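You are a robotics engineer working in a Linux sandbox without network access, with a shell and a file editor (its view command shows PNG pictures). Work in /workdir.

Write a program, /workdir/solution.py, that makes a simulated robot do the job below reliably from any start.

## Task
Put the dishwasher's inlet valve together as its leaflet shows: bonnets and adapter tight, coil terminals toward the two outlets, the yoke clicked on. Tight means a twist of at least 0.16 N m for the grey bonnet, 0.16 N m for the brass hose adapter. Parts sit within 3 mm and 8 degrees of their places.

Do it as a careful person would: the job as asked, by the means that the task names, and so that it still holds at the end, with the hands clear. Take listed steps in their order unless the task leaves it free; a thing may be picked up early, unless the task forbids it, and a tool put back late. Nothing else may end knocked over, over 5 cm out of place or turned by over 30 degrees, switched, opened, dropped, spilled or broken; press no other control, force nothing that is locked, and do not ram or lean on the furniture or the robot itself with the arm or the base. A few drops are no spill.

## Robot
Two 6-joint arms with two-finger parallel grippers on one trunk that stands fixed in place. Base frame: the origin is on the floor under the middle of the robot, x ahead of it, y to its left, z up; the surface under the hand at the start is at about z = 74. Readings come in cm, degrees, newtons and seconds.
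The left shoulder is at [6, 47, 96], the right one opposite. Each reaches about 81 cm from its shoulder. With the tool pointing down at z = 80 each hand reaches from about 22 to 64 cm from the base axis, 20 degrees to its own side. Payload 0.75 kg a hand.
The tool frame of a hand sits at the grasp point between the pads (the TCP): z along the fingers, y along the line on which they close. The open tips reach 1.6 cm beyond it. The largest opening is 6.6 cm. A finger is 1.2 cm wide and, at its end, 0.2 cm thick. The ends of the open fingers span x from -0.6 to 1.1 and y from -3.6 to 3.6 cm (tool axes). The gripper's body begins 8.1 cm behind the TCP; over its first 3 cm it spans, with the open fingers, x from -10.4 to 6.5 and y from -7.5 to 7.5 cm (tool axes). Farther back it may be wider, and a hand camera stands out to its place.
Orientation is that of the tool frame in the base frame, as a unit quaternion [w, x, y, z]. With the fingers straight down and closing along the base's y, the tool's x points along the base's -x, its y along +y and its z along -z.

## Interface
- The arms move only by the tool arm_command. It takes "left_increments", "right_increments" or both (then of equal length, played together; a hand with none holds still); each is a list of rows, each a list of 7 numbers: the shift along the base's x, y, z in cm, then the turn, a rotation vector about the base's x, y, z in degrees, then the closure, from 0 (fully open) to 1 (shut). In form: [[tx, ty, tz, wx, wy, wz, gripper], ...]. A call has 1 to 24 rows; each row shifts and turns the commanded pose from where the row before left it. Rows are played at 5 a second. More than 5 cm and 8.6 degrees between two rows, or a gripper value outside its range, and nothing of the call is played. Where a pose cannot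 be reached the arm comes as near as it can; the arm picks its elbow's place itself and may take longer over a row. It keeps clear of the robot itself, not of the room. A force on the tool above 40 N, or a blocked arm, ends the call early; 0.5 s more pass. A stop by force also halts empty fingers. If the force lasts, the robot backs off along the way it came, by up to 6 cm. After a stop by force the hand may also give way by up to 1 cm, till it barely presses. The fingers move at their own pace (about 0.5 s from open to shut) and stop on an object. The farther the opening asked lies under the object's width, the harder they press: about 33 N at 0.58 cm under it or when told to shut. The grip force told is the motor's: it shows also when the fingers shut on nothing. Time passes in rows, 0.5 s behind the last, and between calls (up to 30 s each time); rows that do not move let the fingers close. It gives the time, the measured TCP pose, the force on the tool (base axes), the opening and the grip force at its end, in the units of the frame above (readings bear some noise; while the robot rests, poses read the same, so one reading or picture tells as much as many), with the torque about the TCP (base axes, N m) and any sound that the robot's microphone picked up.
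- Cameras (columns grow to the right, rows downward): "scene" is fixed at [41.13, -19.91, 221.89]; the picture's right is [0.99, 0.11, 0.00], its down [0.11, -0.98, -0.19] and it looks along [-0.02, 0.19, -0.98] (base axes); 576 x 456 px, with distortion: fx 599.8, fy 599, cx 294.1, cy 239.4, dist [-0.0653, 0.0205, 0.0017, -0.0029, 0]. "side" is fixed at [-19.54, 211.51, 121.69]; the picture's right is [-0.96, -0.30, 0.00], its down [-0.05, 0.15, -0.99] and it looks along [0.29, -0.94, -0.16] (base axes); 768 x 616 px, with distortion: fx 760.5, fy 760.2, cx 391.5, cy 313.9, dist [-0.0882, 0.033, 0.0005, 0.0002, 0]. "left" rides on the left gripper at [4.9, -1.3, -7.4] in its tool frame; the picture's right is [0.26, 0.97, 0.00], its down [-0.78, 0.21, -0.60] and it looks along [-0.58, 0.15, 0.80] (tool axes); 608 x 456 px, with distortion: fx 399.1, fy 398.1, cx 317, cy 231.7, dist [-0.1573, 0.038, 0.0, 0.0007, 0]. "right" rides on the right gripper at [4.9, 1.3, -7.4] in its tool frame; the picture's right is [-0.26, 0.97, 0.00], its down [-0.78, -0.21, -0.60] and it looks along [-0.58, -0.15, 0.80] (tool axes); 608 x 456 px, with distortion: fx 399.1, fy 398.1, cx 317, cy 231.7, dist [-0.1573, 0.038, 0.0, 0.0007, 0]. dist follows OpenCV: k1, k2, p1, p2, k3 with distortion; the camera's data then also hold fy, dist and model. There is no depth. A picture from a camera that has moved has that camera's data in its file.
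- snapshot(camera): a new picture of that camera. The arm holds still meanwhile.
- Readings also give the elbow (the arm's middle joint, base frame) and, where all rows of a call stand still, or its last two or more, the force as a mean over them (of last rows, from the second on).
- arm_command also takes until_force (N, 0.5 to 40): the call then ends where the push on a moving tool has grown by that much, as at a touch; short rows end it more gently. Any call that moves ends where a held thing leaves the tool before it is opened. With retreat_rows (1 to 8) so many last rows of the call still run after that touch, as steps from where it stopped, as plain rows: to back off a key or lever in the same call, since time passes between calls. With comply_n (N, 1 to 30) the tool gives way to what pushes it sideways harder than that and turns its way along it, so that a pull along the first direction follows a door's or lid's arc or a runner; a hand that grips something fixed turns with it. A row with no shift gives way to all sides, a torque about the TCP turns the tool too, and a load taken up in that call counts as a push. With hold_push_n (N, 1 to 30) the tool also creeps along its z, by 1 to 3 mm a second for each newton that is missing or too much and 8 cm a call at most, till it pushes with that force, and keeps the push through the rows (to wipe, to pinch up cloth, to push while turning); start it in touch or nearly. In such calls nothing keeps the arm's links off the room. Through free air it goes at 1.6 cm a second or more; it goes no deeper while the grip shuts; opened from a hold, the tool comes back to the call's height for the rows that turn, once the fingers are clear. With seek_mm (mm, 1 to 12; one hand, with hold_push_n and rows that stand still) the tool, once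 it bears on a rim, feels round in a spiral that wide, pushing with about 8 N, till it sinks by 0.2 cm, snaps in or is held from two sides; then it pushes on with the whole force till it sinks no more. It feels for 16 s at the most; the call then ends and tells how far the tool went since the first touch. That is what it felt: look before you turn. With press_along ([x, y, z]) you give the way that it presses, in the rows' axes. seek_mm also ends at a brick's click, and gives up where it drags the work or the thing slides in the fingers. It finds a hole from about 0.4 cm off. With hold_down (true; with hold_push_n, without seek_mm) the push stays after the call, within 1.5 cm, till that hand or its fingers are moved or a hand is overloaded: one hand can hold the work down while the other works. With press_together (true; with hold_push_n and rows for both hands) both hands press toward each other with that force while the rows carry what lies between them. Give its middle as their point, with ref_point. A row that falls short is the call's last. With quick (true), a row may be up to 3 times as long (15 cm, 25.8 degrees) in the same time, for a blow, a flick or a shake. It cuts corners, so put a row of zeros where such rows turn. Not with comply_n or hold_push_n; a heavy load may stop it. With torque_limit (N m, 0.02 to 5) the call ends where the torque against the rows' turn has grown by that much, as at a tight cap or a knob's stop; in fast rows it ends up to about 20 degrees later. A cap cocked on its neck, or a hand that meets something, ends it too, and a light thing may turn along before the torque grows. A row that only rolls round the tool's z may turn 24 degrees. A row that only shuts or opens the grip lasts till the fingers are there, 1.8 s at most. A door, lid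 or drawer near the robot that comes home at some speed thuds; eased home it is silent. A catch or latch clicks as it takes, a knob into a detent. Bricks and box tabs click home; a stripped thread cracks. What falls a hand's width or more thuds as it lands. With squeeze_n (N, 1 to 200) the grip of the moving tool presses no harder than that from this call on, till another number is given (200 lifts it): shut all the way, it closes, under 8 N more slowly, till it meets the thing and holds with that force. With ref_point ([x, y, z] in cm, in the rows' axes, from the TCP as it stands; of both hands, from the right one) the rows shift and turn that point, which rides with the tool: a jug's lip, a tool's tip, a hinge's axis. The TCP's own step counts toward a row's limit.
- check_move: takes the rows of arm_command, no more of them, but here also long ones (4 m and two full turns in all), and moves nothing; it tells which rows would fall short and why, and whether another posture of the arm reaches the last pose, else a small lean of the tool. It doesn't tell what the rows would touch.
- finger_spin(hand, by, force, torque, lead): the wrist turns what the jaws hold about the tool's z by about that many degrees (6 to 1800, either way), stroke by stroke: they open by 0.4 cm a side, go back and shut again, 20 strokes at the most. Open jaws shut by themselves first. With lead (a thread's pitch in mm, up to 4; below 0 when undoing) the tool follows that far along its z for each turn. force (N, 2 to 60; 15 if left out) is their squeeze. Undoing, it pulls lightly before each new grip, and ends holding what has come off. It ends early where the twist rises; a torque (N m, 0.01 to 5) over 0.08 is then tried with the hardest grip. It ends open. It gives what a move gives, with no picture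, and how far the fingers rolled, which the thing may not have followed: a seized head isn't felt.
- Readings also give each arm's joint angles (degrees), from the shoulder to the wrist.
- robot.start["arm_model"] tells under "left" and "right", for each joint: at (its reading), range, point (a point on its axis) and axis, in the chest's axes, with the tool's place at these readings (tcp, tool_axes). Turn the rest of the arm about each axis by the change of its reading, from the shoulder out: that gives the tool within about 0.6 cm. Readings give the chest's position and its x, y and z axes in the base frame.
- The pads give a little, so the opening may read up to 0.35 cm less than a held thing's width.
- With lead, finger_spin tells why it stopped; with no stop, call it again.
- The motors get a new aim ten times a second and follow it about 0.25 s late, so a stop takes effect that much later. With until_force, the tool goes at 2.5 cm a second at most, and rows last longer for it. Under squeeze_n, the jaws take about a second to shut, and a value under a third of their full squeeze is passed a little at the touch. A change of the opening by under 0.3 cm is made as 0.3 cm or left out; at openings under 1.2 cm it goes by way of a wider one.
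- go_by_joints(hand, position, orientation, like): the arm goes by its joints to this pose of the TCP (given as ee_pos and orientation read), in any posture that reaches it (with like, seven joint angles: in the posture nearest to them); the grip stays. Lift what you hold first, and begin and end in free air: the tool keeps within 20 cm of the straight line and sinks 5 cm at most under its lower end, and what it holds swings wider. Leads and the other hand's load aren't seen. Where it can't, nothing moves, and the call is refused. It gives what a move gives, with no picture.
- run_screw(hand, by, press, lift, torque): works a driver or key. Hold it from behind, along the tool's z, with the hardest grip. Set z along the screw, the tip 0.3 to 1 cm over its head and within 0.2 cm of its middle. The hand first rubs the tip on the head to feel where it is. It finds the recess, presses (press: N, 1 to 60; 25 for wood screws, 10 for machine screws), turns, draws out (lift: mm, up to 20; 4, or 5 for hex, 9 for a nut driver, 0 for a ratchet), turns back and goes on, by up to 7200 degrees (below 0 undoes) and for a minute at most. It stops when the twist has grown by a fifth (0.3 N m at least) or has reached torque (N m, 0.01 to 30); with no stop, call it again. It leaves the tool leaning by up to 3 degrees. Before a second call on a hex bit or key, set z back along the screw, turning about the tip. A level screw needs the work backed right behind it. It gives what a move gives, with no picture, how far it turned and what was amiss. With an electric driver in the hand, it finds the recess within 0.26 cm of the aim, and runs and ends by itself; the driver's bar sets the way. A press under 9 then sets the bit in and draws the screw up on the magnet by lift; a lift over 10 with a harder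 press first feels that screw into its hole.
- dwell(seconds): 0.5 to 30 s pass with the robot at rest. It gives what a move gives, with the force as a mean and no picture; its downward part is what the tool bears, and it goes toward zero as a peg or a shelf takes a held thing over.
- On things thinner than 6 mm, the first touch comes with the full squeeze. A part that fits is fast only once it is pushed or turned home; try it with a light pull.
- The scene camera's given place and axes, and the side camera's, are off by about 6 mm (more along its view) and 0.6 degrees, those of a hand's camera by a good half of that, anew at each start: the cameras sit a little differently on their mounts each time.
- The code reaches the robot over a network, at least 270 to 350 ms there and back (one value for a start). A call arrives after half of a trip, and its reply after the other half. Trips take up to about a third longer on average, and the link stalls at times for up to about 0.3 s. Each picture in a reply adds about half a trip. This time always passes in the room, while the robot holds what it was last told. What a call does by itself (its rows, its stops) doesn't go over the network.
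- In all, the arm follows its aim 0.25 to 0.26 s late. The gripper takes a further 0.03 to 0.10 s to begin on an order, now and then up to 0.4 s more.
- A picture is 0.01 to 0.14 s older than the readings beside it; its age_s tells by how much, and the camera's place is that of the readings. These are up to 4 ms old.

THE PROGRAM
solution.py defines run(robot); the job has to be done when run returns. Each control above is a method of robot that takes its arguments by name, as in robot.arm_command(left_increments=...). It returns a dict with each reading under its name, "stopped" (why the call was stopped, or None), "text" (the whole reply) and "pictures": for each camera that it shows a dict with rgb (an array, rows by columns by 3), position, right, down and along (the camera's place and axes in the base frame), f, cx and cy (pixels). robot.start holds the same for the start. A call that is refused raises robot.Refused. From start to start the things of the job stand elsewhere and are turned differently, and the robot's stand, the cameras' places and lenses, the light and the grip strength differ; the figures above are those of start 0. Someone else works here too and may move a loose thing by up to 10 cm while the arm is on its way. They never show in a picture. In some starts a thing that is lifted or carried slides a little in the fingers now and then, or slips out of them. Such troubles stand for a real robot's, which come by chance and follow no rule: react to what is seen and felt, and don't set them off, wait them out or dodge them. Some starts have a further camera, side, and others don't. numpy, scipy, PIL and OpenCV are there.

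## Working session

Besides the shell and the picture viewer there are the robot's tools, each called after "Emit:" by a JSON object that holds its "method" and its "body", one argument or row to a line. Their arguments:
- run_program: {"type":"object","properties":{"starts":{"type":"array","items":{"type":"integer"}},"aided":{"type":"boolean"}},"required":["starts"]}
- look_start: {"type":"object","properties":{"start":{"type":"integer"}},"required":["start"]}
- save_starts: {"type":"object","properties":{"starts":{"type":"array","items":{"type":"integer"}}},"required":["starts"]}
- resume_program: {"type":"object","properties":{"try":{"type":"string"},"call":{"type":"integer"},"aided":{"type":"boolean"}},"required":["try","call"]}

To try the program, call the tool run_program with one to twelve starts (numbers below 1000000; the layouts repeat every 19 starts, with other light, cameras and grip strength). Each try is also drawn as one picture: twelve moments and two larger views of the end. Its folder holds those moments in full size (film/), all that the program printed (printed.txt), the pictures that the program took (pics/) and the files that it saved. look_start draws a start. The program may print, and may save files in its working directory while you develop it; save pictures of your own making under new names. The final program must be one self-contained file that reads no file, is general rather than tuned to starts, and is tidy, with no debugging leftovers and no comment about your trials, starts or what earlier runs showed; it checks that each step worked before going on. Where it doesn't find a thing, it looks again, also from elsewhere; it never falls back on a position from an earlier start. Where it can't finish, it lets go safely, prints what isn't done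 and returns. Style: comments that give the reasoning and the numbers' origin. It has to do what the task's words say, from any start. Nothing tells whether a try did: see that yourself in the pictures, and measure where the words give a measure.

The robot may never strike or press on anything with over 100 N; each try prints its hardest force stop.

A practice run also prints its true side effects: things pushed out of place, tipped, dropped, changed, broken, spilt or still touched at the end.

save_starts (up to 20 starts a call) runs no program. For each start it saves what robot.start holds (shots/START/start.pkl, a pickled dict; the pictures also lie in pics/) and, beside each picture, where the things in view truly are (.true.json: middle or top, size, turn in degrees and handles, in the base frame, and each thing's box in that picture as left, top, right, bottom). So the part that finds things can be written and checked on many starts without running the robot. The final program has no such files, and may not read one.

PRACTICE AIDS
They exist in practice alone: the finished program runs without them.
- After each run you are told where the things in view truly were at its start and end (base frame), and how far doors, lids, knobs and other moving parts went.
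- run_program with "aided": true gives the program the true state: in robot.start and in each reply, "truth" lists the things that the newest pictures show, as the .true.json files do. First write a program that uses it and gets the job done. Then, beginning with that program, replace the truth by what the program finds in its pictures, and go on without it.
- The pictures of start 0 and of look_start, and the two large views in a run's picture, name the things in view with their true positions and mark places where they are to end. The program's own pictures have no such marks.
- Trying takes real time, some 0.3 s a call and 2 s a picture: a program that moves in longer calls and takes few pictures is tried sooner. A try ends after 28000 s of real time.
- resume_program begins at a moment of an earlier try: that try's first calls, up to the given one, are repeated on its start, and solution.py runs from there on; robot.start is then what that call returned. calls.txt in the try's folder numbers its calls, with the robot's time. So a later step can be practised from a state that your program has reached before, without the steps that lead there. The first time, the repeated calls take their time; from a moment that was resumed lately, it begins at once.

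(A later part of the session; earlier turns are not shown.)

```bash
cd /workdir; cat src/f_arm.py src/i_plan.py
```

```text
SHOULDERS = {"left": (6.0, 47.0, 96.0), "right": (6.0, -47.0, 96.0)}
# The hand cameras as the robot reports them in the tool frame (shift, rotation vector).
MOUNTS = {"left": (4.87, -1.28, -7.38, -31.17, -23.98, 72.45), "right": (4.86, 1.28, -7.32, -25.69, -33.34, 100.85)}
WIDEST = 6.6
TIP = 1.69                           # the fingertips' z in the tool frame
PAD = np.array([0.33, 0, TIP - 0.4])  # where they hold a part
# Friction keeps each moving joint PLAY degrees behind its command, and gravity adds SAG.
PLAY, SAG = np.array([0.3, 0.9, 0.35, 0.12, 0.15, 0.2]), np.array([0, 0.7, 0.5, 0, -0.2, 0])
STROKE = 3.0  # well over the 1.8 cm within which friction holds the hand at its height


class Trouble(Exception):
    """A step didn't go as planned; the job looks around and plans anew."""


class NoWay(Trouble):
    """A hand can't get to a pose; nothing has moved."""


def finger_section(side, width, depth):
    """A finger's cross-section (x0, x1, y0, y1, z) at a depth behind its tip; it tapers toward the tip."""
    return (-0.12 - 0.36 * depth, 0.86 + 0.2 * depth,
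            side * (width / 2 + 0.012 + 0.1 * depth), side * (width / 2 + 0.23 + 0.425 * depth), TIP - depth)


@functools.lru_cache(maxsize=200)
def finger_shape(width):
    shape = Shape()
    for side in (-1, 1):
        near, far = finger_section(side, width, 0), finger_section(side, width, 9)
        shape.frustum(near, far)
        shape.line((0.05, near[2], TIP), (0.65, near[2], TIP), weight=4)
        for corner, depth in (((1, 3, 4), 2.2), ((0, 2, 4), 3.5)):
            shape.line(np.take(finger_section(side, width, 0.15), corner),
                       np.take(finger_section(side, width, depth), corner))
    return shape.done()


def box_points(low, high):
    grid = np.stack(np.meshgrid(*(np.linspace(a, b, int((b - a) / 1.7) + 2) for a, b in zip(low, high))), -1)
    grid = grid.reshape(-1, 3)
    return grid[np.sum((grid == low) | (grid == high), 1) + (grid[:, 2] == high[2]) > 1]


# The finger rail, the two camera mounts and the wrist, as the other hand's camera shows them, with 4 mm to spare.
HAND_BOXES = (((-3.0, -7.9, -12.5), (3.0, 7.9, -7.7)), ((3.0, -2.9, -9.5), (6.9, 2.9, -6.7)),
              ((-10.8, -3.5, -15), (-3.0, 3.5, -9.9)), ((-3.5, -3.5, -23), (3.5, 3.5, -17)))
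HAND_POINTS = np.concatenate([box_points(low, high) for low, high in HAND_BOXES])


@functools.lru_cache(maxsize=200)
def hand_points(width):
    """Points all over the hand, to keep it clear of things."""
    points = []
    for side in (-1, 1):
        for depth in (0, 0.4, 0.8, 1.3, 1.9, 2.6, 3.5, 4.6, 6, 7.5, 9):
            x0, x1, y0, y1, z = finger_section(side, width, depth)
            points += [(x, y, z) for x in np.linspace(x0, x1, 3 + (depth > 2)) for y in (y0, (y0 + y1) / 2, y1)]
    return np.r_[points, HAND_POINTS]


class Arm:
    """Moves one arm. All poses given to it are true ones; the filter's model turns them into readings."""

    def __init__(self, robot, name, belief):
        self.robot, self.name = robot, name
        self.shoulder = np.array(SHOULDERS[name])
        self.tool = Tool(belief, self.shoulder)
        self.camera = Link(belief, self.tool, step(MOUNTS[name]), (0.4, 0.4, 0.4, 0.4, 0.4, 0.4))
        self.read(robot.start)
        self.command = self.joints.copy()  # the commanded pose, as joint angles
        self.bias = -SAG                   # command less reading, apart from the friction
        self.closure = 0.0
        self.held, self.held_width = None, 0.0
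        self.sounds = ""  # what was heard during its moves

    @property
    def joints(self):
        return self.tool.joints

    @property
    def pose(self):
        return self.tool.pose

    def read(self, reply):
        w, x, y, z = reply[self.name + "_orientation"]
        tool = pose(reply[self.name + "_ee_pos"], Rotation.from_quat([x, y, z, w]).as_matrix())
        self.tool.joints = joint_angles(self.shoulder, tool)
        self.width = reply[self.name + "_gripper_width"]
        self.force = np.array(reply[self.name + "_force"])
        self.torque = np.array(reply[self.name + "_wrist_torque"])
        self.reply = reply

    def snapshot(self):
        picture = Picture(self.robot.snapshot(camera=self.name)["pictures"][self.name])
        # The camera's place is a later reading than the last move's, and the arm creeps in between.
        self.tool.joints = joint_angles(self.shoulder, picture.given @ inv(step(MOUNTS[self.name])))
        return picture

    def play(self, rows, **options):
        """Plays rows of shifts and turns. Returns why it was stopped, or None."""
        rows = [[*map(float, row), self.closure] for row in rows]
        for first in range(0, len(rows), 24):
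            self.read(self.robot.arm_command(**{self.name + "_increments": rows[first:first + 24]}, **options))
            self.sounds += "".join(line for line in self.reply["text"].splitlines() if line.startswith("heard"))
            if self.reply["stopped"] or "hold_push_n" in options:
                self.command = self.joints.copy()
            if "out of reach" in self.reply["text"]:
                self.go_by_joints(self.pose)
                raise Trouble(f"the {self.name} arm couldn't follow its rows")
            if self.held and self.closure == 1 and self.width < self.held_width - 0.45:
                part, self.held = self.held, None
                part.attach(None)
                part.lost = True
                raise Trouble(f"the {part.kind.name} slipped out of the fingers")
            if self.reply["stopped"]:
                return self.reply["stopped"]
        return None

    def send(self, commands):
        """Plays commanded joint angles, one row each, through free air or into a light touch."""
        tools = [joint_frames(self.shoulder, joints)[-1] for joints in [self.command, *commands]]
        rows = []
        for a, b in zip(tools, tools[1:]):
            move = np.r_[b[:3, 3] - a[:3, 3], rotvec(b @ inv(a))]
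            parts = int(max(norm(move[:3]) / 4.9, norm(move[3:]) / 8.5)) + 1
            rows += [move / parts] * parts
        self.command = commands[-1]
        if self.play(rows):
            raise Trouble(f"the {self.name} arm was stopped: {self.reply['stopped']}")

    def go_by_joints(self, goal):
        """A move that also makes the commanded pose known, which the rows only ever change."""
        self.command = self.tool.joints_for(goal)
        tool = joint_frames(self.shoulder, self.command)[-1]
        x, y, z, w = Rotation.from_matrix(tool[:3, :3]).as_quat().tolist()
        self.read(self.robot.go_by_joints(hand=self.name, position=tool[:3, 3].tolist(), orientation=[w, x, y, z]))

    def follow(self, path):
        """Follows a path of joint readings, leading each joint by its friction."""
        lead, last, commands = self.command - self.joints, self.joints, []
        for joints in path:
            share = np.clip(np.abs(joints - last) / 0.1, 0, 1)
            lead = lead + share * (self.bias + PLAY * np.sign(joints - last) - lead)
            commands.append(joints + lead)
            last = joints
        moved = np.abs(path[-1] - [self.joints, *path][-min(4, len(path) + 1)]) > 0.4
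        self.send(commands + commands[-1:] * 2)
        self.bias = self.bias + 0.5 * moved * (path[-1] - self.joints)

    def paced(self, corners, pace):
        """Rows along straight joint-space legs, at most `pace` cm or twice as many degrees apart, eased at the ends."""
        dense = np.array([corners[0], *(q for a, b in zip(corners, corners[1:]) for q in np.linspace(a, b, 13)[1:])])
        tools = [joint_frames(self.shoulder, joints)[-1] for joints in dense]
        moves = [six(inv(a) @ b) for a, b in zip(tools, tools[1:])]
        length = np.cumsum([0, *(max(norm(m[:3]), norm(m[3:]) / 2) + 1e-6 for m in moves)])
        count = int(length[-1] / pace) + 1
        strides = np.r_[0.4, np.ones(count), 0.5, 0.2] if count > 2 else np.ones(count)
        marks = np.cumsum(strides) / strides.sum() * length[-1]
        return np.stack([np.interp(marks, length, column) for column in dense.T], 1)

    def slide(self, goal, pace=1.0):
        """Moves along a straight line."""
        start = self.pose
        move, spin = goal[:3, 3] - start[:3, 3], rotvec(goal @ inv(start))
        count = int(max(norm(move) / pace, norm(spin) / (5 * pace))) + 1
        tools = [pose(start[:3, 3] + s * move, rot(s * spin) @ start[:3, :3]) for s in np.arange(1, count + 1) / count]
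        self.follow(np.clip(self.tool.joints_for(np.array(tools)), JOINT_LOW - 6, JOINT_HIGH + 3))

    def lift(self, height):
        self.slide(shift(z=height) @ self.pose, 0.8)

    def stroke(self, depth=0.0, change=0.0, sway=False):
        """Rises and comes straight down again, to `depth` under the commanded pose with a `change` of its joints.

        The waist has no part in a plumb stroke, so friction holds it; `sway` shakes it loose at the top.
        """
        end = joint_frames(self.shoulder, self.command + change)[-1]
        swing_by = [-1.1, -1.1, -0.5, 0.0, 0.2, 0.2] if sway else [0.0]
        heights = [STROKE] * len(swing_by) + [*np.arange(0.2 - depth, STROKE - 0.1, 0.4)[::-1], *[-depth] * 3]
        commands = joint_angles(self.shoulder, np.array([shift(z=height) @ end for height in heights]))
        rise = np.linspace(self.command, commands[0], 4)[1:]
        commands[:len(swing_by), 0] += swing_by
        self.send([*rise, *commands])

    def correction(self, goal, turning=False):
        """The change of the joints that takes the tool to a pose, or only to its position."""
        return self.tool.joints_for(goal if turning else pose(goal[:3, 3], self.pose[:3, :3])) - self.joints

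    def aim(self, goal, tolerance):
        """Rehearses a stroke until it ends on a pose.

        Friction makes single nudges jump by millimetres, but the same stroke ends within 0.3 mm each time.
        """
        for attempt in range(5):
            miss, askew = goal[:3, 3] - self.pose[:3, 3], norm(rotvec(goal @ inv(self.pose)))
            if attempt and norm(miss[:2]) < tolerance and abs(miss[2]) < 0.1 and askew < 1:
                return
            if norm(miss) > 2 * STROKE or askew > 15:
                raise Trouble(f"the {self.name} hand is too far off to take aim")
            # From afar the stroke first stops short; close by, part of the miss is chance and is left alone.
            change = self.correction(shift(z=0.3 * (norm(miss) > 1)) @ goal, askew > 0.7)
            change *= 1.0 if norm(miss) > 0.15 else 0.6
            aside = abs(np.radians(change[0])) * norm((goal[:3, 3] - self.shoulder)[:2])
            self.stroke(change=change, sway=aside > 0.7 * tolerance)

    def open(self, width):
        self.closure = float(np.clip(1 - width / WIDEST, 0, 1))
        self.play([np.zeros(6)])

    def shut(self, squeeze):
        self.closure = 1.0
        self.play([np.zeros(6)] * 2, squeeze_n=squeeze)
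        self.held_width = self.width


# ----------------------------------------------------------------------------
# Choosing grasps and places to set things down
# ----------------------------------------------------------------------------
GAP = 1.2  # the open fingers are this much wider than the part
PLUMB_REACH = (31.0, 55.0)  # from a shoulder, with the fingers straight down and the elbow well bent
FOOTPRINT = np.array([(-6.2, -4.8), (6.2, 7.4)])  # of the body with its outlets
COMPASS = np.array([turn(angle * Z) for angle in range(0, 360, 15)])
HAND_CORNERS = np.array([(x, y, high[2]) for low, high in HAND_BOXES for x in (low[0], high[0])
                         for y in (low[1], high[1])])


class Grasps:
    """All the ways to take one kind of part, as tool poses in the part's frame (but for its like turns)."""

    def __init__(self, kind):
        rows = []
        for number, (point, axis, width) in enumerate(kind.grips):
            closing = np.eye(4) if axis is None else pose(rotation=swing(Y, axis))
            for depth, pitch, flip in itertools.product((0.6, 0.35, 0.1), range(-180, 180, 15), (0, 180)):
                if flip and len(kind.spins) > 1:
                    continue
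                # What is to be screwed is held on the roll axis; the rest in the middle of the fingertips.
                across = 0.05 if kind.screws and pitch == 0 else 0.33
                tool = pose(point) @ closing @ turn(pitch * Y) @ DOWN @ turn(flip * Z) @ shift(-across, 0, depth - TIP)
                if kind.shape.distance(apply(tool, hand_points(width + 0.3))).min() > 0.03:
                    fits = number == 0 and abs(pitch) <= (0 if kind.screws else 45)
                    rows.append((tool, width, fits, 40 * (0.6 - depth) + 4 * number))
        self.tools, self.widths, self.fits, self.costs = map(np.array, zip(*rows))


grasps_of = functools.lru_cache(maxsize=None)(Grasps)


def tip_height(tools, widths):
    """The z of the opened fingers' lowest corner."""
    up = tools[..., 2, :]
    return (up[..., 3] + TIP * up[..., 2] + np.minimum(-0.12 * up[..., 0], 0.86 * up[..., 0])
            - np.abs(up[..., 1]) * ((widths + GAP) / 2 + 0.23))


def pose_cost(arm, tools, widths, rise=6.0):
    """How awkward each of a stack of tool poses is; infinite where the arm or the table rules it out."""
    joints = arm.tool.joints_for(tools)
    room = np.minimum(joint_room(joints), joint_room(arm.tool.joints_for(shift(z=rise) @ tools)))
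    up, tips = tools[..., 2, :], tip_height(tools, widths)
    body = up[..., 3] + (up[..., :3] @ HAND_CORNERS.T).min(-1)
    tilt = np.degrees(np.arccos(np.clip(-up[..., 2], -1, 1)))
    # The pads turn a part that they don't meet squarely, so the closing axis should be level.
    cost = (tilt + 150 * np.abs(up[..., 1]) + 150 / (room.clip(min=0) + 2)
            + 0.04 * np.abs(joints[..., 5]) + 0.1 * np.abs(joints[..., 3]))
    return np.where((room > 1.5) & (tips > TABLE + 0.1) & (body > TABLE + 0.6) & (tilt < 60), cost, np.inf)


def beside_body(places, points):
    """How far each point is from the body's footprint, for each of a stack of its poses."""
    local = (points[:, :2] - places[..., None, :2, 3]) @ places[..., :2, :2]
    return np.linalg.norm(local - local.clip(*FOOTPRINT), axis=-1)


class Planner:
    def __init__(self, bench):
        self.bench, self.body = bench, bench.body
        self.reserved = np.zeros((0, 4, 4))  # poses that the body is going to pass
        self.setbacks = 0  # since the last step that was done
        self.random = np.random.default_rng(0)
        # The table is convex, so it is there wherever things stood around.
        self.table = ConvexHull(np.concatenate([apply(thing.pose, thing.kind.points)[:, :2] for thing in bench.present]))

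    def on_table(self, points):
        """How far within the known table each point lies."""
        return -(points[..., :2] @ self.table.equations[:, :2].T + self.table.equations[:, 2]).max(-1)

    def screw_room(self, arm, places):
        """For a pose of the body, or a stack, how far its three threads are within where a hand can screw."""
        axes = (places @ np.transpose([(*at, 0, 1) for at in (INLET, *SEATS)])).swapaxes(-1, -2)[..., :3]
        reach = np.linalg.norm((axes - arm.shoulder)[..., :2], axis=-1)
        # The camera mount swings 11.5 cm wide of the axis, 15.5 cm over the table.
        aloft = self.bench.frontier(axes.reshape(-1, 3) + (11.5, 0, 15.5)).reshape(reach.shape) - 1
        return np.min([reach - PLUMB_REACH[0], PLUMB_REACH[1] - reach, aloft], axis=(0, -1))

    @property
    def worker(self):
        """The arm that does the screwing."""
        return max(self.bench.arms.values(), key=lambda arm: self.screw_room(arm, self.body.pose))

    @property
    def body_is_handy(self):
        return self.screw_room(self.worker, self.body.pose) > 0

    def shuffled(self, costs):
        """What has failed again and again is better tried another way."""
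        return costs + self.random.uniform(0, 15 * max(self.setbacks - 1, 0), costs.shape)

    def hand_fits(self, tool, width, part, margin):
        """Whether the open hand can come straight down to a pose without touching anything but the part."""
        points = apply(tool, hand_points(round(float(width), 1)))
        return self.bench.gap(np.concatenate([points + height * Z for height in (0, 0.8, 1.8, 3)]), [part]) > margin

    def pick_options(self, arm, part):
        """A function that gives, for the index of a grasp, its cheapest turn that is clear: (cost, tool in the part)."""
        grasps = grasps_of(part.kind)
        tools = part.kind.spins[:, None] @ grasps.tools
        costs = self.shuffled(pose_cost(arm, part.pose @ tools, grasps.widths) + grasps.costs)

        @functools.lru_cache(maxsize=None)
        def best(index):
            width = grasps.widths[index] + GAP
            for margin, extra in ((0.8, 0), (0.2, 25)):
                for spin, in cheapest(costs[:, index]):
                    tool = part.pose @ tools[spin, index]
                    raised = apply(inv(part.pose) @ shift(z=1.5) @ tool, hand_points(round(float(width), 1)))
                    if part.shape.distance(raised).min() > 0.2 and self.hand_fits(tool, width, part, margin):
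                        return costs[spin, index] + extra, tools[spin, index]
            return np.inf, None

        return costs.min(0), best

    def fit_option(self, arm, seat, part, grasp, width):
        """The best way to bring a part, held by a grasp, into its seat: (cost, its turn in the body)."""
        if seat.kind.screws and (angle_between(grasp[:3, 2], -Z) > 5 or norm(grasp[:2, 3]) > 0.45):
            return np.inf, None
        tools = self.body.pose @ shift(*seat.at, seat.free) @ part.kind.spins @ grasp
        costs = pose_cost(arm, tools, width, seat.gates[0] - seat.free + STROKE)
        if seat.kind.screws:
            # Screwing starts at the far end of the hand's roll.
            costs += np.where(arm is self.worker, 0.5 * np.abs(arm.tool.joints_for(tools)[:, 5] + 150), np.inf)
        for margin, extra in ((0.6, 0), (0.1, 10)):
            for spin, in cheapest(costs):
                # The fingertips may come to rest on a rim a little early.
                if self.hand_fits(shift(z=0.3) @ tools[spin], width + GAP, part, margin):
                    return costs[spin] + extra, part.kind.spins[spin]
        return np.inf, None

    def elbow_room(self, spots, part):
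        """How far each spot on the table is from all else."""
        points = np.c_[spots, np.full(len(spots), TABLE + 0.25)]
        others = [(thing.shape, thing.pose) for thing in self.bench.present if thing is not part]
        return np.min([self.bench.frontier(points) - 3, *beside_body(self.reserved, points) - 2,
                       *(shape.distance(apply(inv(place), points + height * Z))
                         for shape, place in others for height in (0, 1))], 0)

    def spots(self, part):
        """Free spots on the table, and the cost of working from each."""
        spots = PLAN[::8, ::8, :2].reshape(-1, 2)
        spots = spots[self.on_table(spots) > 1]
        room = self.elbow_room(spots, part) - part.kind.radius
        reach = np.linalg.norm(spots - self.worker.shoulder[:2], axis=1)
        costs = (25 * (reach - PLUMB_REACH[1] + 1).clip(0, 5) + 5 * (PLUMB_REACH[0] + 3 - reach).clip(min=0)
                 + 12 * (5 - room).clip(min=0) + 0.7 * np.linalg.norm(spots - part.middle[:2], axis=1))
        return spots[room > 0.7], costs[room > 0.7]

    def righting_cost(self, kind, rests, moves):
        """How awkward it is to take a fallen part, in each of a stack of poses, with a hand that can turn it up."""
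        side = rests[..., :3, :3] @ kind.next_up(moves)
        headings = np.round(np.degrees(np.arctan2(side[..., 1], side[..., 0])) / 15).astype(int) % 24
        tools = COMPASS[headings] @ turn(45 * Y) @ DOWN @ shift(z=-TIP)
        tools[..., :3, 3] += (rests @ (*kind.middle, 1))[..., :3] + 0.5 * Z
        return np.min([pose_cost(arm, tools @ turn(flip * Z), 2.0) for arm in self.bench.arms.values()
                       for flip in (0, 180)], 0).clip(max=250)

    def place_option(self, arm, part, grasp, width, spots, spot_costs):
        """The most useful way to set down a part held by a grasp: (cost, pose to let go in, pose it comes to rest in)."""
        kind, stances = part.kind, []
        for (rest, moves), spin in itertools.product(kind.rests, kind.spins[::max(len(kind.spins) // 2, 1)]):
            rest = rest @ spin
            for lean in {0} if moves else {0, kind.lean, -kind.lean}:
                stance = kind.standing(turn(lean * (rest @ grasp)[:3, 1]) @ pose(rotation=rest[:3, :3]))
                # Where the fingertips would touch the table first, the part falls the last few millimetres.
                fall = max(0.1 - tip_height(stance @ grasp, width), 0)
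                if (stance @ grasp)[2, 2] < -0.5 and abs((stance @ grasp)[2, 1]) < 0.2 and fall < 0.6:
                    stances.append((shift(z=fall) @ stance, rest, abs(lean) + 100 * fall, moves))
        reach = np.linalg.norm(spots - arm.shoulder[:2], axis=1)
        near = np.flatnonzero(reach < 72)
        near = near[np.argsort(spot_costs[near] + 2 * reach[near].clip(min=55))][:60]
        if not stances or not len(near):
            return np.inf, None, None
        frames = np.array([shift(*spot, TABLE) for spot in spots[near]])[:, None] @ COMPASS
        costs = np.array([pose_cost(arm, shift(z=0.2) @ frames @ stance @ grasp, width, 4.0) + cost + spot_costs[near, None]
                          + (300 * moves + self.righting_cost(kind, frames @ rest, moves) if moves else 0)
                          for stance, rest, cost, moves in stances])
        for index, spot, yaw in cheapest(costs, 300):
            stance, rest = (frames[spot, yaw] @ each for each in stances[index][:2])
            if self.hand_fits(stance @ grasp, width + GAP, part, 0.8):
                return costs[index, spot, yaw], stance, rest
        return np.inf, None, None

    def direct(self, parts, seat):
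        """The best grasp from which one of the parts goes straight into the seat: (cost, arm, part, grasp, width)."""
        choice, grasps = (np.inf,), grasps_of(seat.kind)
        for arm, part in itertools.product(self.bench.arms.values(), parts):
            bounds, best = self.pick_options(arm, part)
            for index, in cheapest(np.where(grasps.fits, bounds, np.inf)):
                if bounds[index] < choice[0]:
                    cost = self.fit_option(arm, seat, part, grasps.tools[index], grasps.widths[index])[0]
                    if cost + bounds[index] < choice[0]:
                        choice = min(choice, (cost + best(index)[0], arm, part, best(index)[1], grasps.widths[index]),
                                     key=lambda option: option[0])
        return choice

    def relay(self, parts):
        """The best grasp for moving one of the parts to a handier place or onto its foot; returns as `direct`."""
        choice = (np.inf,)
        for part in parts:
            grasps, spots = grasps_of(part.kind), self.spots(part)
            for arm in self.bench.arms.values():
                bounds, best = self.pick_options(arm, part)
                for index, in cheapest(bounds):
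                    if bounds[index] < choice[0] and best(index)[0] < choice[0]:
                        cost = self.place_option(arm, part, grasps.tools[index], grasps.widths[index], *spots)[0]
                        choice = min(choice, (cost + best(index)[0], arm, part, best(index)[1], grasps.widths[index]),
                                     key=lambda option: option[0])
        return choice

    def body_move(self, handle):
        """The cheapest way to slide the body to where it can be worked on, gripping it by `handle`.

        Returns the arm, the grasp on the handle, its width, the body's poses on the way, and the parts in the way.
        """
        start, pivot = self.body.pose, pose(apply(self.body.pose, (*INLET, 0)))
        moves = np.array([(x, y, 0, 0, 0, yaw) for x in np.arange(-21, 22, 1.5) for y in np.arange(-21, 22, 1.5)
                          for yaw in range(-90, 91, 15)])
        ends = pivot @ np.array([step(move) for move in moves]) @ inv(pivot) @ start
        room = np.max([self.screw_room(arm, ends) for arm in self.bench.arms.values()], 0)
        corners = np.array([(x, y, 0, 1) for x in FOOTPRINT[:, 0] for y in FOOTPRINT[:, 1]])
        corners = (ends @ corners.T).swapaxes(1, 2)[..., :3]
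        overhang = -self.on_table(corners).min(1)
        fit = (room > 1) & (overhang < 2) & (self.bench.frontier(corners.reshape(-1, 3)).reshape(-1, 4).min(1) > 2)
        moves, room, overhang = moves[fit], room[fit], overhang[fit]
        paths = np.reshape([step(share * move) for move in moves for share in np.linspace(0.15, 1, 6)], (-1, 6, 4, 4))
        paths = pivot @ paths @ inv(pivot) @ start
        costs = (np.linalg.norm(moves[:, :2], axis=1) + 0.1 * np.abs(moves[:, 5])
                 + 8 * (3.5 - room).clip(min=0) + 4 * overhang.clip(min=0))
        blocked = {}
        for thing in self.bench.present:
            if thing.parent is None and thing is not self.body:
                gaps = beside_body(paths, apply(thing.pose, thing.kind.points[::5])).min(2)
                blocked[thing] = (gaps.min(1) < 0.5) | (gaps[:, -1] < 1.5)
                # Only the job's own parts may be moved out of the way.
                costs += np.where(blocked[thing], 30 if thing.kind.grips else np.inf, 3 * (3 - gaps[:, -1]).clip(min=0))
        grasps, holds = grasps_of(handle.kind), []
        for arm in self.bench.arms.values():
            bounds, best = self.pick_options(arm, handle)
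            holds += [(*best(index), arm, grasps.widths[index]) for index, in cheapest(bounds, 25)]
        holds = sorted((hold for hold in holds if hold[1] is not None), key=lambda hold: hold[0])
        for index, in cheapest(self.shuffled(costs)):
            for _, grasp, arm, width in holds:
                tools = paths[index] @ inv(start) @ handle.pose @ grasp
                if np.isfinite(pose_cost(arm, tools, width)).all() and all(
                        self.bench.frontier(apply(tool, HAND_POINTS)).min() > 1 for tool in tools):
                    return arm, grasp, width, paths[index], [thing for thing in blocked if blocked[thing][index]]
        raise NoWay("there is no place to work on the valve body")
```

```bash
cd /workdir; cat src/j_job.py src/k_run.py
```

```text
# ----------------------------------------------------------------------------
# Handling parts
# ----------------------------------------------------------------------------
PITCH = 0.2   # of both threads
TWIST = 0.22  # N m: the 0.16 that is asked for, and twice the scatter of the torque reading


class Hands:
    """The single motions of the job."""

    def __init__(self, bench, planner):
        self.bench, self.body, self.planner = bench, bench.body, planner

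    def descend(self, arm, goal, gate, tolerance, *focus):
        """Takes aim `gate` cm over the pose that `goal` gives, checks by eye, and comes down to it in one stroke."""
        for attempt in range(6):
            arm.aim(shift(z=gate) @ goal(), tolerance * (1 + attempt / 5))
            self.bench.look(arm, *focus)
            miss = (shift(z=gate) @ goal() - arm.pose)[:3, 3]
            if norm(miss[:2]) < tolerance * (1.5 + attempt / 4) and abs(miss[2]) < 0.3:
                break
        arm.stroke(gate - miss[2])
        return arm.pose[2, 3] - goal()[2, 3]

    def gate(self, tool, width, held=None):
        """The least height over a pose at which a hand that is still a little off touches nothing."""
        points = hand_points(round(float(width), 1))
        if held is not None:
            points = np.r_[points, apply(held.local, held.kind.points[::3])]
        points = apply(tool, points)
        return next((height for height in np.arange(0.8, 5, 0.4) if self.bench.gap(points + height * Z, [held]) > 0.7), 5)

    def grip(self, arm, part, grasp, width, squeeze):
        """Closes the fingers on a part, with the tool at `grasp` in the part's frame."""
        focus = [self.body, part] if part.parent is self.body else [part]

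        def goal():
            return shift(z=0.1) @ part.pose @ grasp  # the arm settles by 1 mm as the fingers shut

        self.bench.park(busy=arm)
        gate = self.gate(goal(), width)
        self.bench.travel(arm, shift(z=gate + STROKE) @ goal())
        arm.open(width + GAP)
        self.bench.look(arm, *focus)
        if self.descend(arm, goal, gate, 0.1, *focus) > 0.4:
            raise Trouble(f"the fingers didn't get down to the {part.kind.name}")
        arm.shut(squeeze)
        if not -0.45 < arm.width - width < 0.25:
            raise Trouble(f"the fingers didn't close squarely on the {part.kind.name}")

    def take(self, arm, part, grasp, width):
        self.grip(arm, part, grasp, width, part.kind.squeeze)
        if part.kind.round:
            # A round part's own turn is arbitrary: from here on its y is the closing axis, as in the grasps.
            part.local = part.local @ turn((heading(grasp[:3, 1]) - 90) * Z)
        arm.sounds = ""
        part.attach(arm.tool)
        part.loosen((0.06, 0.3, 0.05, 2, 1, 2))
        arm.held = part
        self.centre_in_hand(arm, part, apply(grasp, PAD) * (0, 0, 1))

    def centre_in_hand(self, arm, part, point):
        """The pads have centred the part between them and squared it up."""
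        closing = part.local[1, :3]
        axis = np.round(closing) if abs(closing).max() > 0.9 else closing
        squared = pose(rotation=swing(part.local[:3, :3] @ axis, Y))
        pivot = apply(part.local, point)
        centred = pose(pivot * (1, 0, 1)) @ squared @ pose(-pivot) @ part.local
        information = np.zeros((6, 6))
        information[:3, :3] = np.outer(axis, axis) / 0.02 ** 2
        information[3:, 3:] = (np.eye(3) - np.outer(axis, axis)) / 0.7 ** 2
        self.bench.belief.update(part, arm.tool, centred, information)

    def let_go(self, arm):
        """Opens the fingers a little and draws them up. What they held stays where it is."""
        if arm.held:
            arm.held.attach(None)
        arm.held = None
        arm.open(arm.width + GAP)
        arm.lift(4.0)

    def set_down(self, arm):
        """Puts the held part on the table, in the handiest place and stance that its grasp allows."""
        part, width = arm.held, arm.width + 0.1
        _, stance, rest = self.planner.place_option(arm, part, inv(part.local), width, *self.planner.spots(part))
        if stance is None:
            raise NoWay(f"there is no room for the {part.kind.name}")

        def goal():
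            return shift(z=-0.05) @ stance @ inv(part.local)

        gate = self.gate(goal(), width, part)
        self.bench.travel(arm, shift(z=gate + STROKE) @ goal())
        self.bench.look(arm, part)
        self.descend(arm, goal, gate, 0.2, part)
        moved = (part.pose - stance)[:2, 3]
        self.let_go(arm)
        if not part.lost:
            part.put(shift(*moved) @ rest, 0.4 + 0.04 * angle_between(stance[:3, 2], rest[:3, 2]))
            self.bench.face(arm, part.middle)
            self.bench.look(arm, part)

    def slide_body(self, arm, handle, grasp, width, place):
        self.grip(arm, handle, grasp, width, 200)
        hold = inv(self.body.pose) @ arm.pose
        # A hair's lift keeps the arm's sag from pressing the body onto the table.
        arm.slide(shift(z=0.2) @ place @ hold, 0.5)
        place = arm.pose @ inv(hold)
        self.body.put(shift(*place[:2, 3], TABLE) @ turn(heading(place[:3, 0]) * Z), 1.0)
        self.let_go(arm)
        self.bench.face(arm, self.body.middle, 22)
        self.bench.look(arm, self.body)

    def insert(self, arm, seat, spin):
        """Brings the held part into its seat, down to where it can be let go."""
        part, body = arm.held, self.body

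        def tool_at(height):
            return body.pose @ shift(*seat.at, height) @ spin @ inv(part.local)

        self.bench.travel(arm, tool_at(seat.gates[0] + STROKE))
        self.bench.look(arm, body, part)
        for gate, end in zip(seat.gates, [*seat.gates[1:], seat.free]):
            if self.descend(arm, lambda: tool_at(end), gate - end, 0.035 if end == seat.free else 0.1, body, part) > 1:
                break
        # A part that strikes a rim may shove the body, or slide up between the fingers.
        body.loosen(body.rest_sigma(0.05, body.local))
        part.loosen(part.slack())
        self.bench.look(arm, body, part)
        if part.pose[2, 3] - body.pose[2, 3] > (seat.free + 0.5 if seat.kind.screws else seat.mouth - 0.15):
            raise Trouble(f"the {part.kind.name} didn't enter its seat")

    def roll(self, arm, seat, idle, pull):
        """Turns the gripped part as far as the hand can roll, or till it is tight. Returns the twist reached.

        Pressing down lets friction on the mat hold the body against the twist, up to about 0.3 N m; beyond that
        the body turns along, which spares the thread. `idle` gathers the torques read while the thread runs
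        free, which are mostly the wrist's own friction.
        """
        twists = []
        while (room := JOINT_HIGH[5] - 10 - arm.joints[5]) > 8 and len(twists) < 5:
            axis, start = joint_frames(arm.shoulder, arm.joints)[-1][:3, 2], arm.joints[5]
            # The last turn before the seat goes in short calls, so that the body isn't swung far.
            free_run = 0 if twists else (seat.free - seat.home) / PITCH * 360 - 70 - seat.turned
            count = int(np.clip(min(room, free_run) / 4, 2, 21))
            rows = [np.r_[pull / 3, 0, 0, 0]] * 3 + [np.r_[0, 0, 0, 4 * axis]] * count
            stopped = arm.play(rows, hold_push_n=seat.kind.screws[2], torque_limit=0.12 if count > 2 else 0.5)
            reading, pull = float(arm.torque @ -axis), 0 * pull
            twist = reading - np.median(idle or [0.12])
            seat.turned += arm.joints[5] - start
            if twist > TWIST and twists:
                return twist
            if stopped or twist > 0.08:
                twists.append(twist)
            else:
                twists.clear()
                idle.append(reading)
        return np.mean(twists[-3:]) if len(twists) > 3 else 0.0

    def screw_grasp(self, arm, part):
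        """The grasp on the roll axis, with the hand rolled as far back as it goes."""
        height, width, _ = part.kind.screws
        upright = pose(apply(part.pose, (0, 0, height))) @ DOWN @ shift(0, 0, 0.6 - TIP)
        back = JOINT_LOW[5] + 10 - arm.tool.joints_for(upright)[5]
        return inv(part.pose) @ upright @ turn(back * Z), width

    def screw(self, seat):
        arm, part, idle = self.planner.worker, seat.part, []
        # The press bends the arm outward by about 4 mm at each stroke, and the body would creep away with it.
        station = part.middle - 0.4 * toward(heading(part.middle - arm.shoulder))
        for _ in range(12):
            if arm.closure < 1:
                self.grip(arm, part, *self.screw_grasp(arm, part), 200)
            else:
                arm.shut(200)
            turned, pull = seat.turned, (station - part.middle) * (1, 1, 0)
            twist = self.roll(arm, seat, idle, unit(pull) * min(norm(pull), 1.0))
            sunk = min(PITCH * (seat.turned - turned) / 360, part.local[2, 3] - seat.home)
            part.local = shift(z=-sunk) @ part.local
            part.loosen((0, 0, 0.05, 0, 0, 0))
            self.body.loosen(np.multiply((0.25, 0.25, 0, 0, 0, 1.5), 3 if twist else 1), part.middle)
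            self.let_go(arm)
            self.bench.look(arm, self.body, part)
            if twist > 0.2:
                return
        raise Trouble(f"the {part.kind.name} doesn't get tight")

    def click(self, seat):
        """Presses the yoke down, harder and harder, till its catches click."""
        arm = self.planner.worker
        if arm.closure < 1:
            _, arm, *hold = self.planner.direct([seat.part], seat)
            self.grip(arm, *hold, 200)

        def clicked():
            return "snap" in arm.sounds or "click" in arm.sounds

        for press in (12, 21, 30):
            if not clicked():
                arm.play([np.zeros(6)] * 12, hold_push_n=press, press_along=[0, 0, -1])
        if not clicked():
            arm.play([np.r_[0, 0, -0.15, 0, 0, 0]] * 20, until_force=38)
        self.let_go(arm)
        self.body.loosen((0.25, 0.25, 0, 0, 0, 1.5))
        self.bench.look(arm, self.body, seat.part)
        if not clicked():
            raise Trouble("the yoke didn't click")


# ----------------------------------------------------------------------------
# The job: one action at a time, each chosen by how things stand
# ----------------------------------------------------------------------------
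PATIENCE = 12  # setbacks in one step, after which the job is given up


class Job:
    def __init__(self, bench):
        self.bench, self.body = bench, bench.body
        self.finder, self.planner = Finder(bench), Planner(bench)
        self.hands = Hands(bench, self.planner)
        self.steps = leaflet_steps()
        self.missing = set()  # lost things that were searched for in vain
        self.attempts = 0     # to insert the held part from its present grasp

    @property
    def undone(self):
        return [seat for seat in self.steps if not seat.done]

    def advance(self, seat):
        bench = self.bench
        spares = [thing for thing in bench.things
                  if thing.kind is seat.kind and not any(other.part is thing for other in self.steps)]
        lost = [thing for thing in bench.things if thing.lost and thing not in self.missing]
        if self.body.lost:
            self.relocate(self.body, seat)
        elif bench.carrier:
            self.deliver(bench.carrier, seat)
        elif lost:
            self.relocate(lost[0], seat)
        elif not self.planner.body_is_handy:
            self.move_body()
        elif seat.part:
            self.finish(seat)
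        elif all(part.lost for part in spares):
            self.missing -= set(spares)
            raise Trouble(f"the {seat.kind.name} is nowhere to be seen")
        else:
            parts = [part for part in spares if not part.lost]
            choice = self.planner.direct(parts, seat)
            self.fetch(choice if choice[0] < np.inf else self.planner.relay(parts))

    def fetch(self, choice):
        cost, *hold = choice
        if cost == np.inf:
            raise NoWay("no hand can take the next part")
        self.attempts = 0
        self.hands.take(*hold)
        hold[0].lift(2.0)

    def deliver(self, arm, seat):
        """Puts the held part into its seat, or else down."""
        part, spin = arm.held, None
        part.lost = self.bench.check(Shot(arm), part) is False
        if part.kind is seat.kind and not part.lost and self.attempts < 3 and self.planner.body_is_handy:
            spin = self.planner.fit_option(arm, seat, part, inv(part.local), arm.width + 0.1)[1]
        if spin is None:
            self.planner.setbacks += 0.3
            return self.hands.set_down(arm)
        self.attempts += 1
        self.hands.insert(arm, seat, spin)
        plumb = angle_between(arm.pose[:3, 2], -Z) < 4 and norm((arm.pose - part.pose)[:2, 3]) < 0.45
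        if plumb and arm is self.planner.worker and (seat.kind.screws or seat.kind is YOKE):
            arm.held = None
            seat.take_in(part, self.body)
            return self.finish(seat)
        self.hands.let_go(arm)
        seat.take_in(part, self.body)
        self.bench.look(arm, self.body, part)

    def finish(self, seat):
        """Makes a part fast in its seat, or makes sure that it sits there well; if it doesn't, it is fitted anew."""
        if seat.kind.screws:
            self.hands.screw(seat)
        elif seat.kind is YOKE:
            self.hands.click(seat)
        elif not (seat.holds_its_part() or self.inspect(seat.part) and seat.holds_its_part()):
            seat.part = None
            raise Trouble(f"the {seat.kind.name} doesn't sit well")
        seat.done, self.planner.setbacks = True, 0

    def inspect(self, part):
        """Looks at a part in the valve from two new sides. False if it is missed and never seen."""
        found = []
        for _ in range(2):
            shot = self.finder.shoot(part.middle, 18)
            self.bench.check(shot, self.body)
            found.append(self.bench.check(shot, part))
        return True in found or False not in found

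    def relocate(self, thing, next_seat):
        """Looks for a lost thing: in its seat if it may be there, else all over the table."""
        seat = next((seat for seat in self.steps if seat.part is thing), None)
        over_seat = norm((thing.middle - apply(self.body.pose, (*next_seat.at, 0)))[:2]) < 1
        if not seat and thing.kind is next_seat.kind and not next_seat.part and over_seat:
            seat = next_seat
            seat.take_in(thing, self.body)
        if seat and self.inspect(thing):
            thing.lost = False
            return
        thing.lost = True
        if self.finder.search(thing):
            if seat:
                seat.part, seat.done = None, False
        elif seat:
            thing.lost = False
        elif thing is self.body:
            raise Trouble("the valve body is nowhere to be seen")
        else:
            self.missing.add(thing)

    def move_body(self):
        """Slides the body to where a hand can screw on it, or first takes a part out of its way."""
        handle = next((seat.part for seat in self.steps if seat.kind is ADAPTER and seat.part), self.body)
        arm, grasp, width, path, in_the_way = self.planner.body_move(handle)
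        self.planner.reserved = path
        if in_the_way:
            self.fetch(self.planner.relay(in_the_way))
        else:
            self.hands.slide_body(arm, handle, grasp, width, path[-1])
            self.planner.reserved = path[:0]
            self.planner.setbacks += 0.3

    def recover(self):
        """Gets the hands clear of whatever they were at; a held part stays in the fingers."""
        for arm in self.bench.arms.values():
            if not arm.held and arm.closure == 1:
                arm.open(arm.width + GAP)
            if self.bench.clearance(arm.pose, arm.width, arm.held) < 2.5:
                arm.lift(4.0)
                arm.go_by_joints(arm.pose)

    def leave(self):
        if self.bench.carrier:
            self.hands.set_down(self.bench.carrier)
        self.bench.park()


def attempt(robot, action):
    """Runs an action. True if it went as planned; otherwise what went wrong is printed."""
    try:
        action()
    except (Trouble, robot.Refused) as trouble:
        print(f"Setback: {trouble}.")
        return False
    return True


def surveyed_bench(robot):
    """The bench with its things found, or None. A survey that doesn't hold together is begun afresh."""
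    for _ in range(3):
        bench = Bench(robot)
        if attempt(robot, Finder(bench).survey):
            return bench
        attempt(robot, bench.park)
    return None


def run(robot):
    bench = surveyed_bench(robot)
    if bench is None:
        print("Not done: nothing is assembled, as the valve body and its leaflet weren't made out.")
        return
    job = Job(bench)
    while job.undone and job.planner.setbacks < PATIENCE:
        if not attempt(robot, lambda: job.advance(job.undone[0])):
            job.planner.setbacks += 1
            attempt(robot, job.recover)
    attempt(robot, job.leave)
    if job.undone:
        print("Not done:", ", ".join(seat.kind.name for seat in job.undone))
    else:
        print("The valve is put together.")
```

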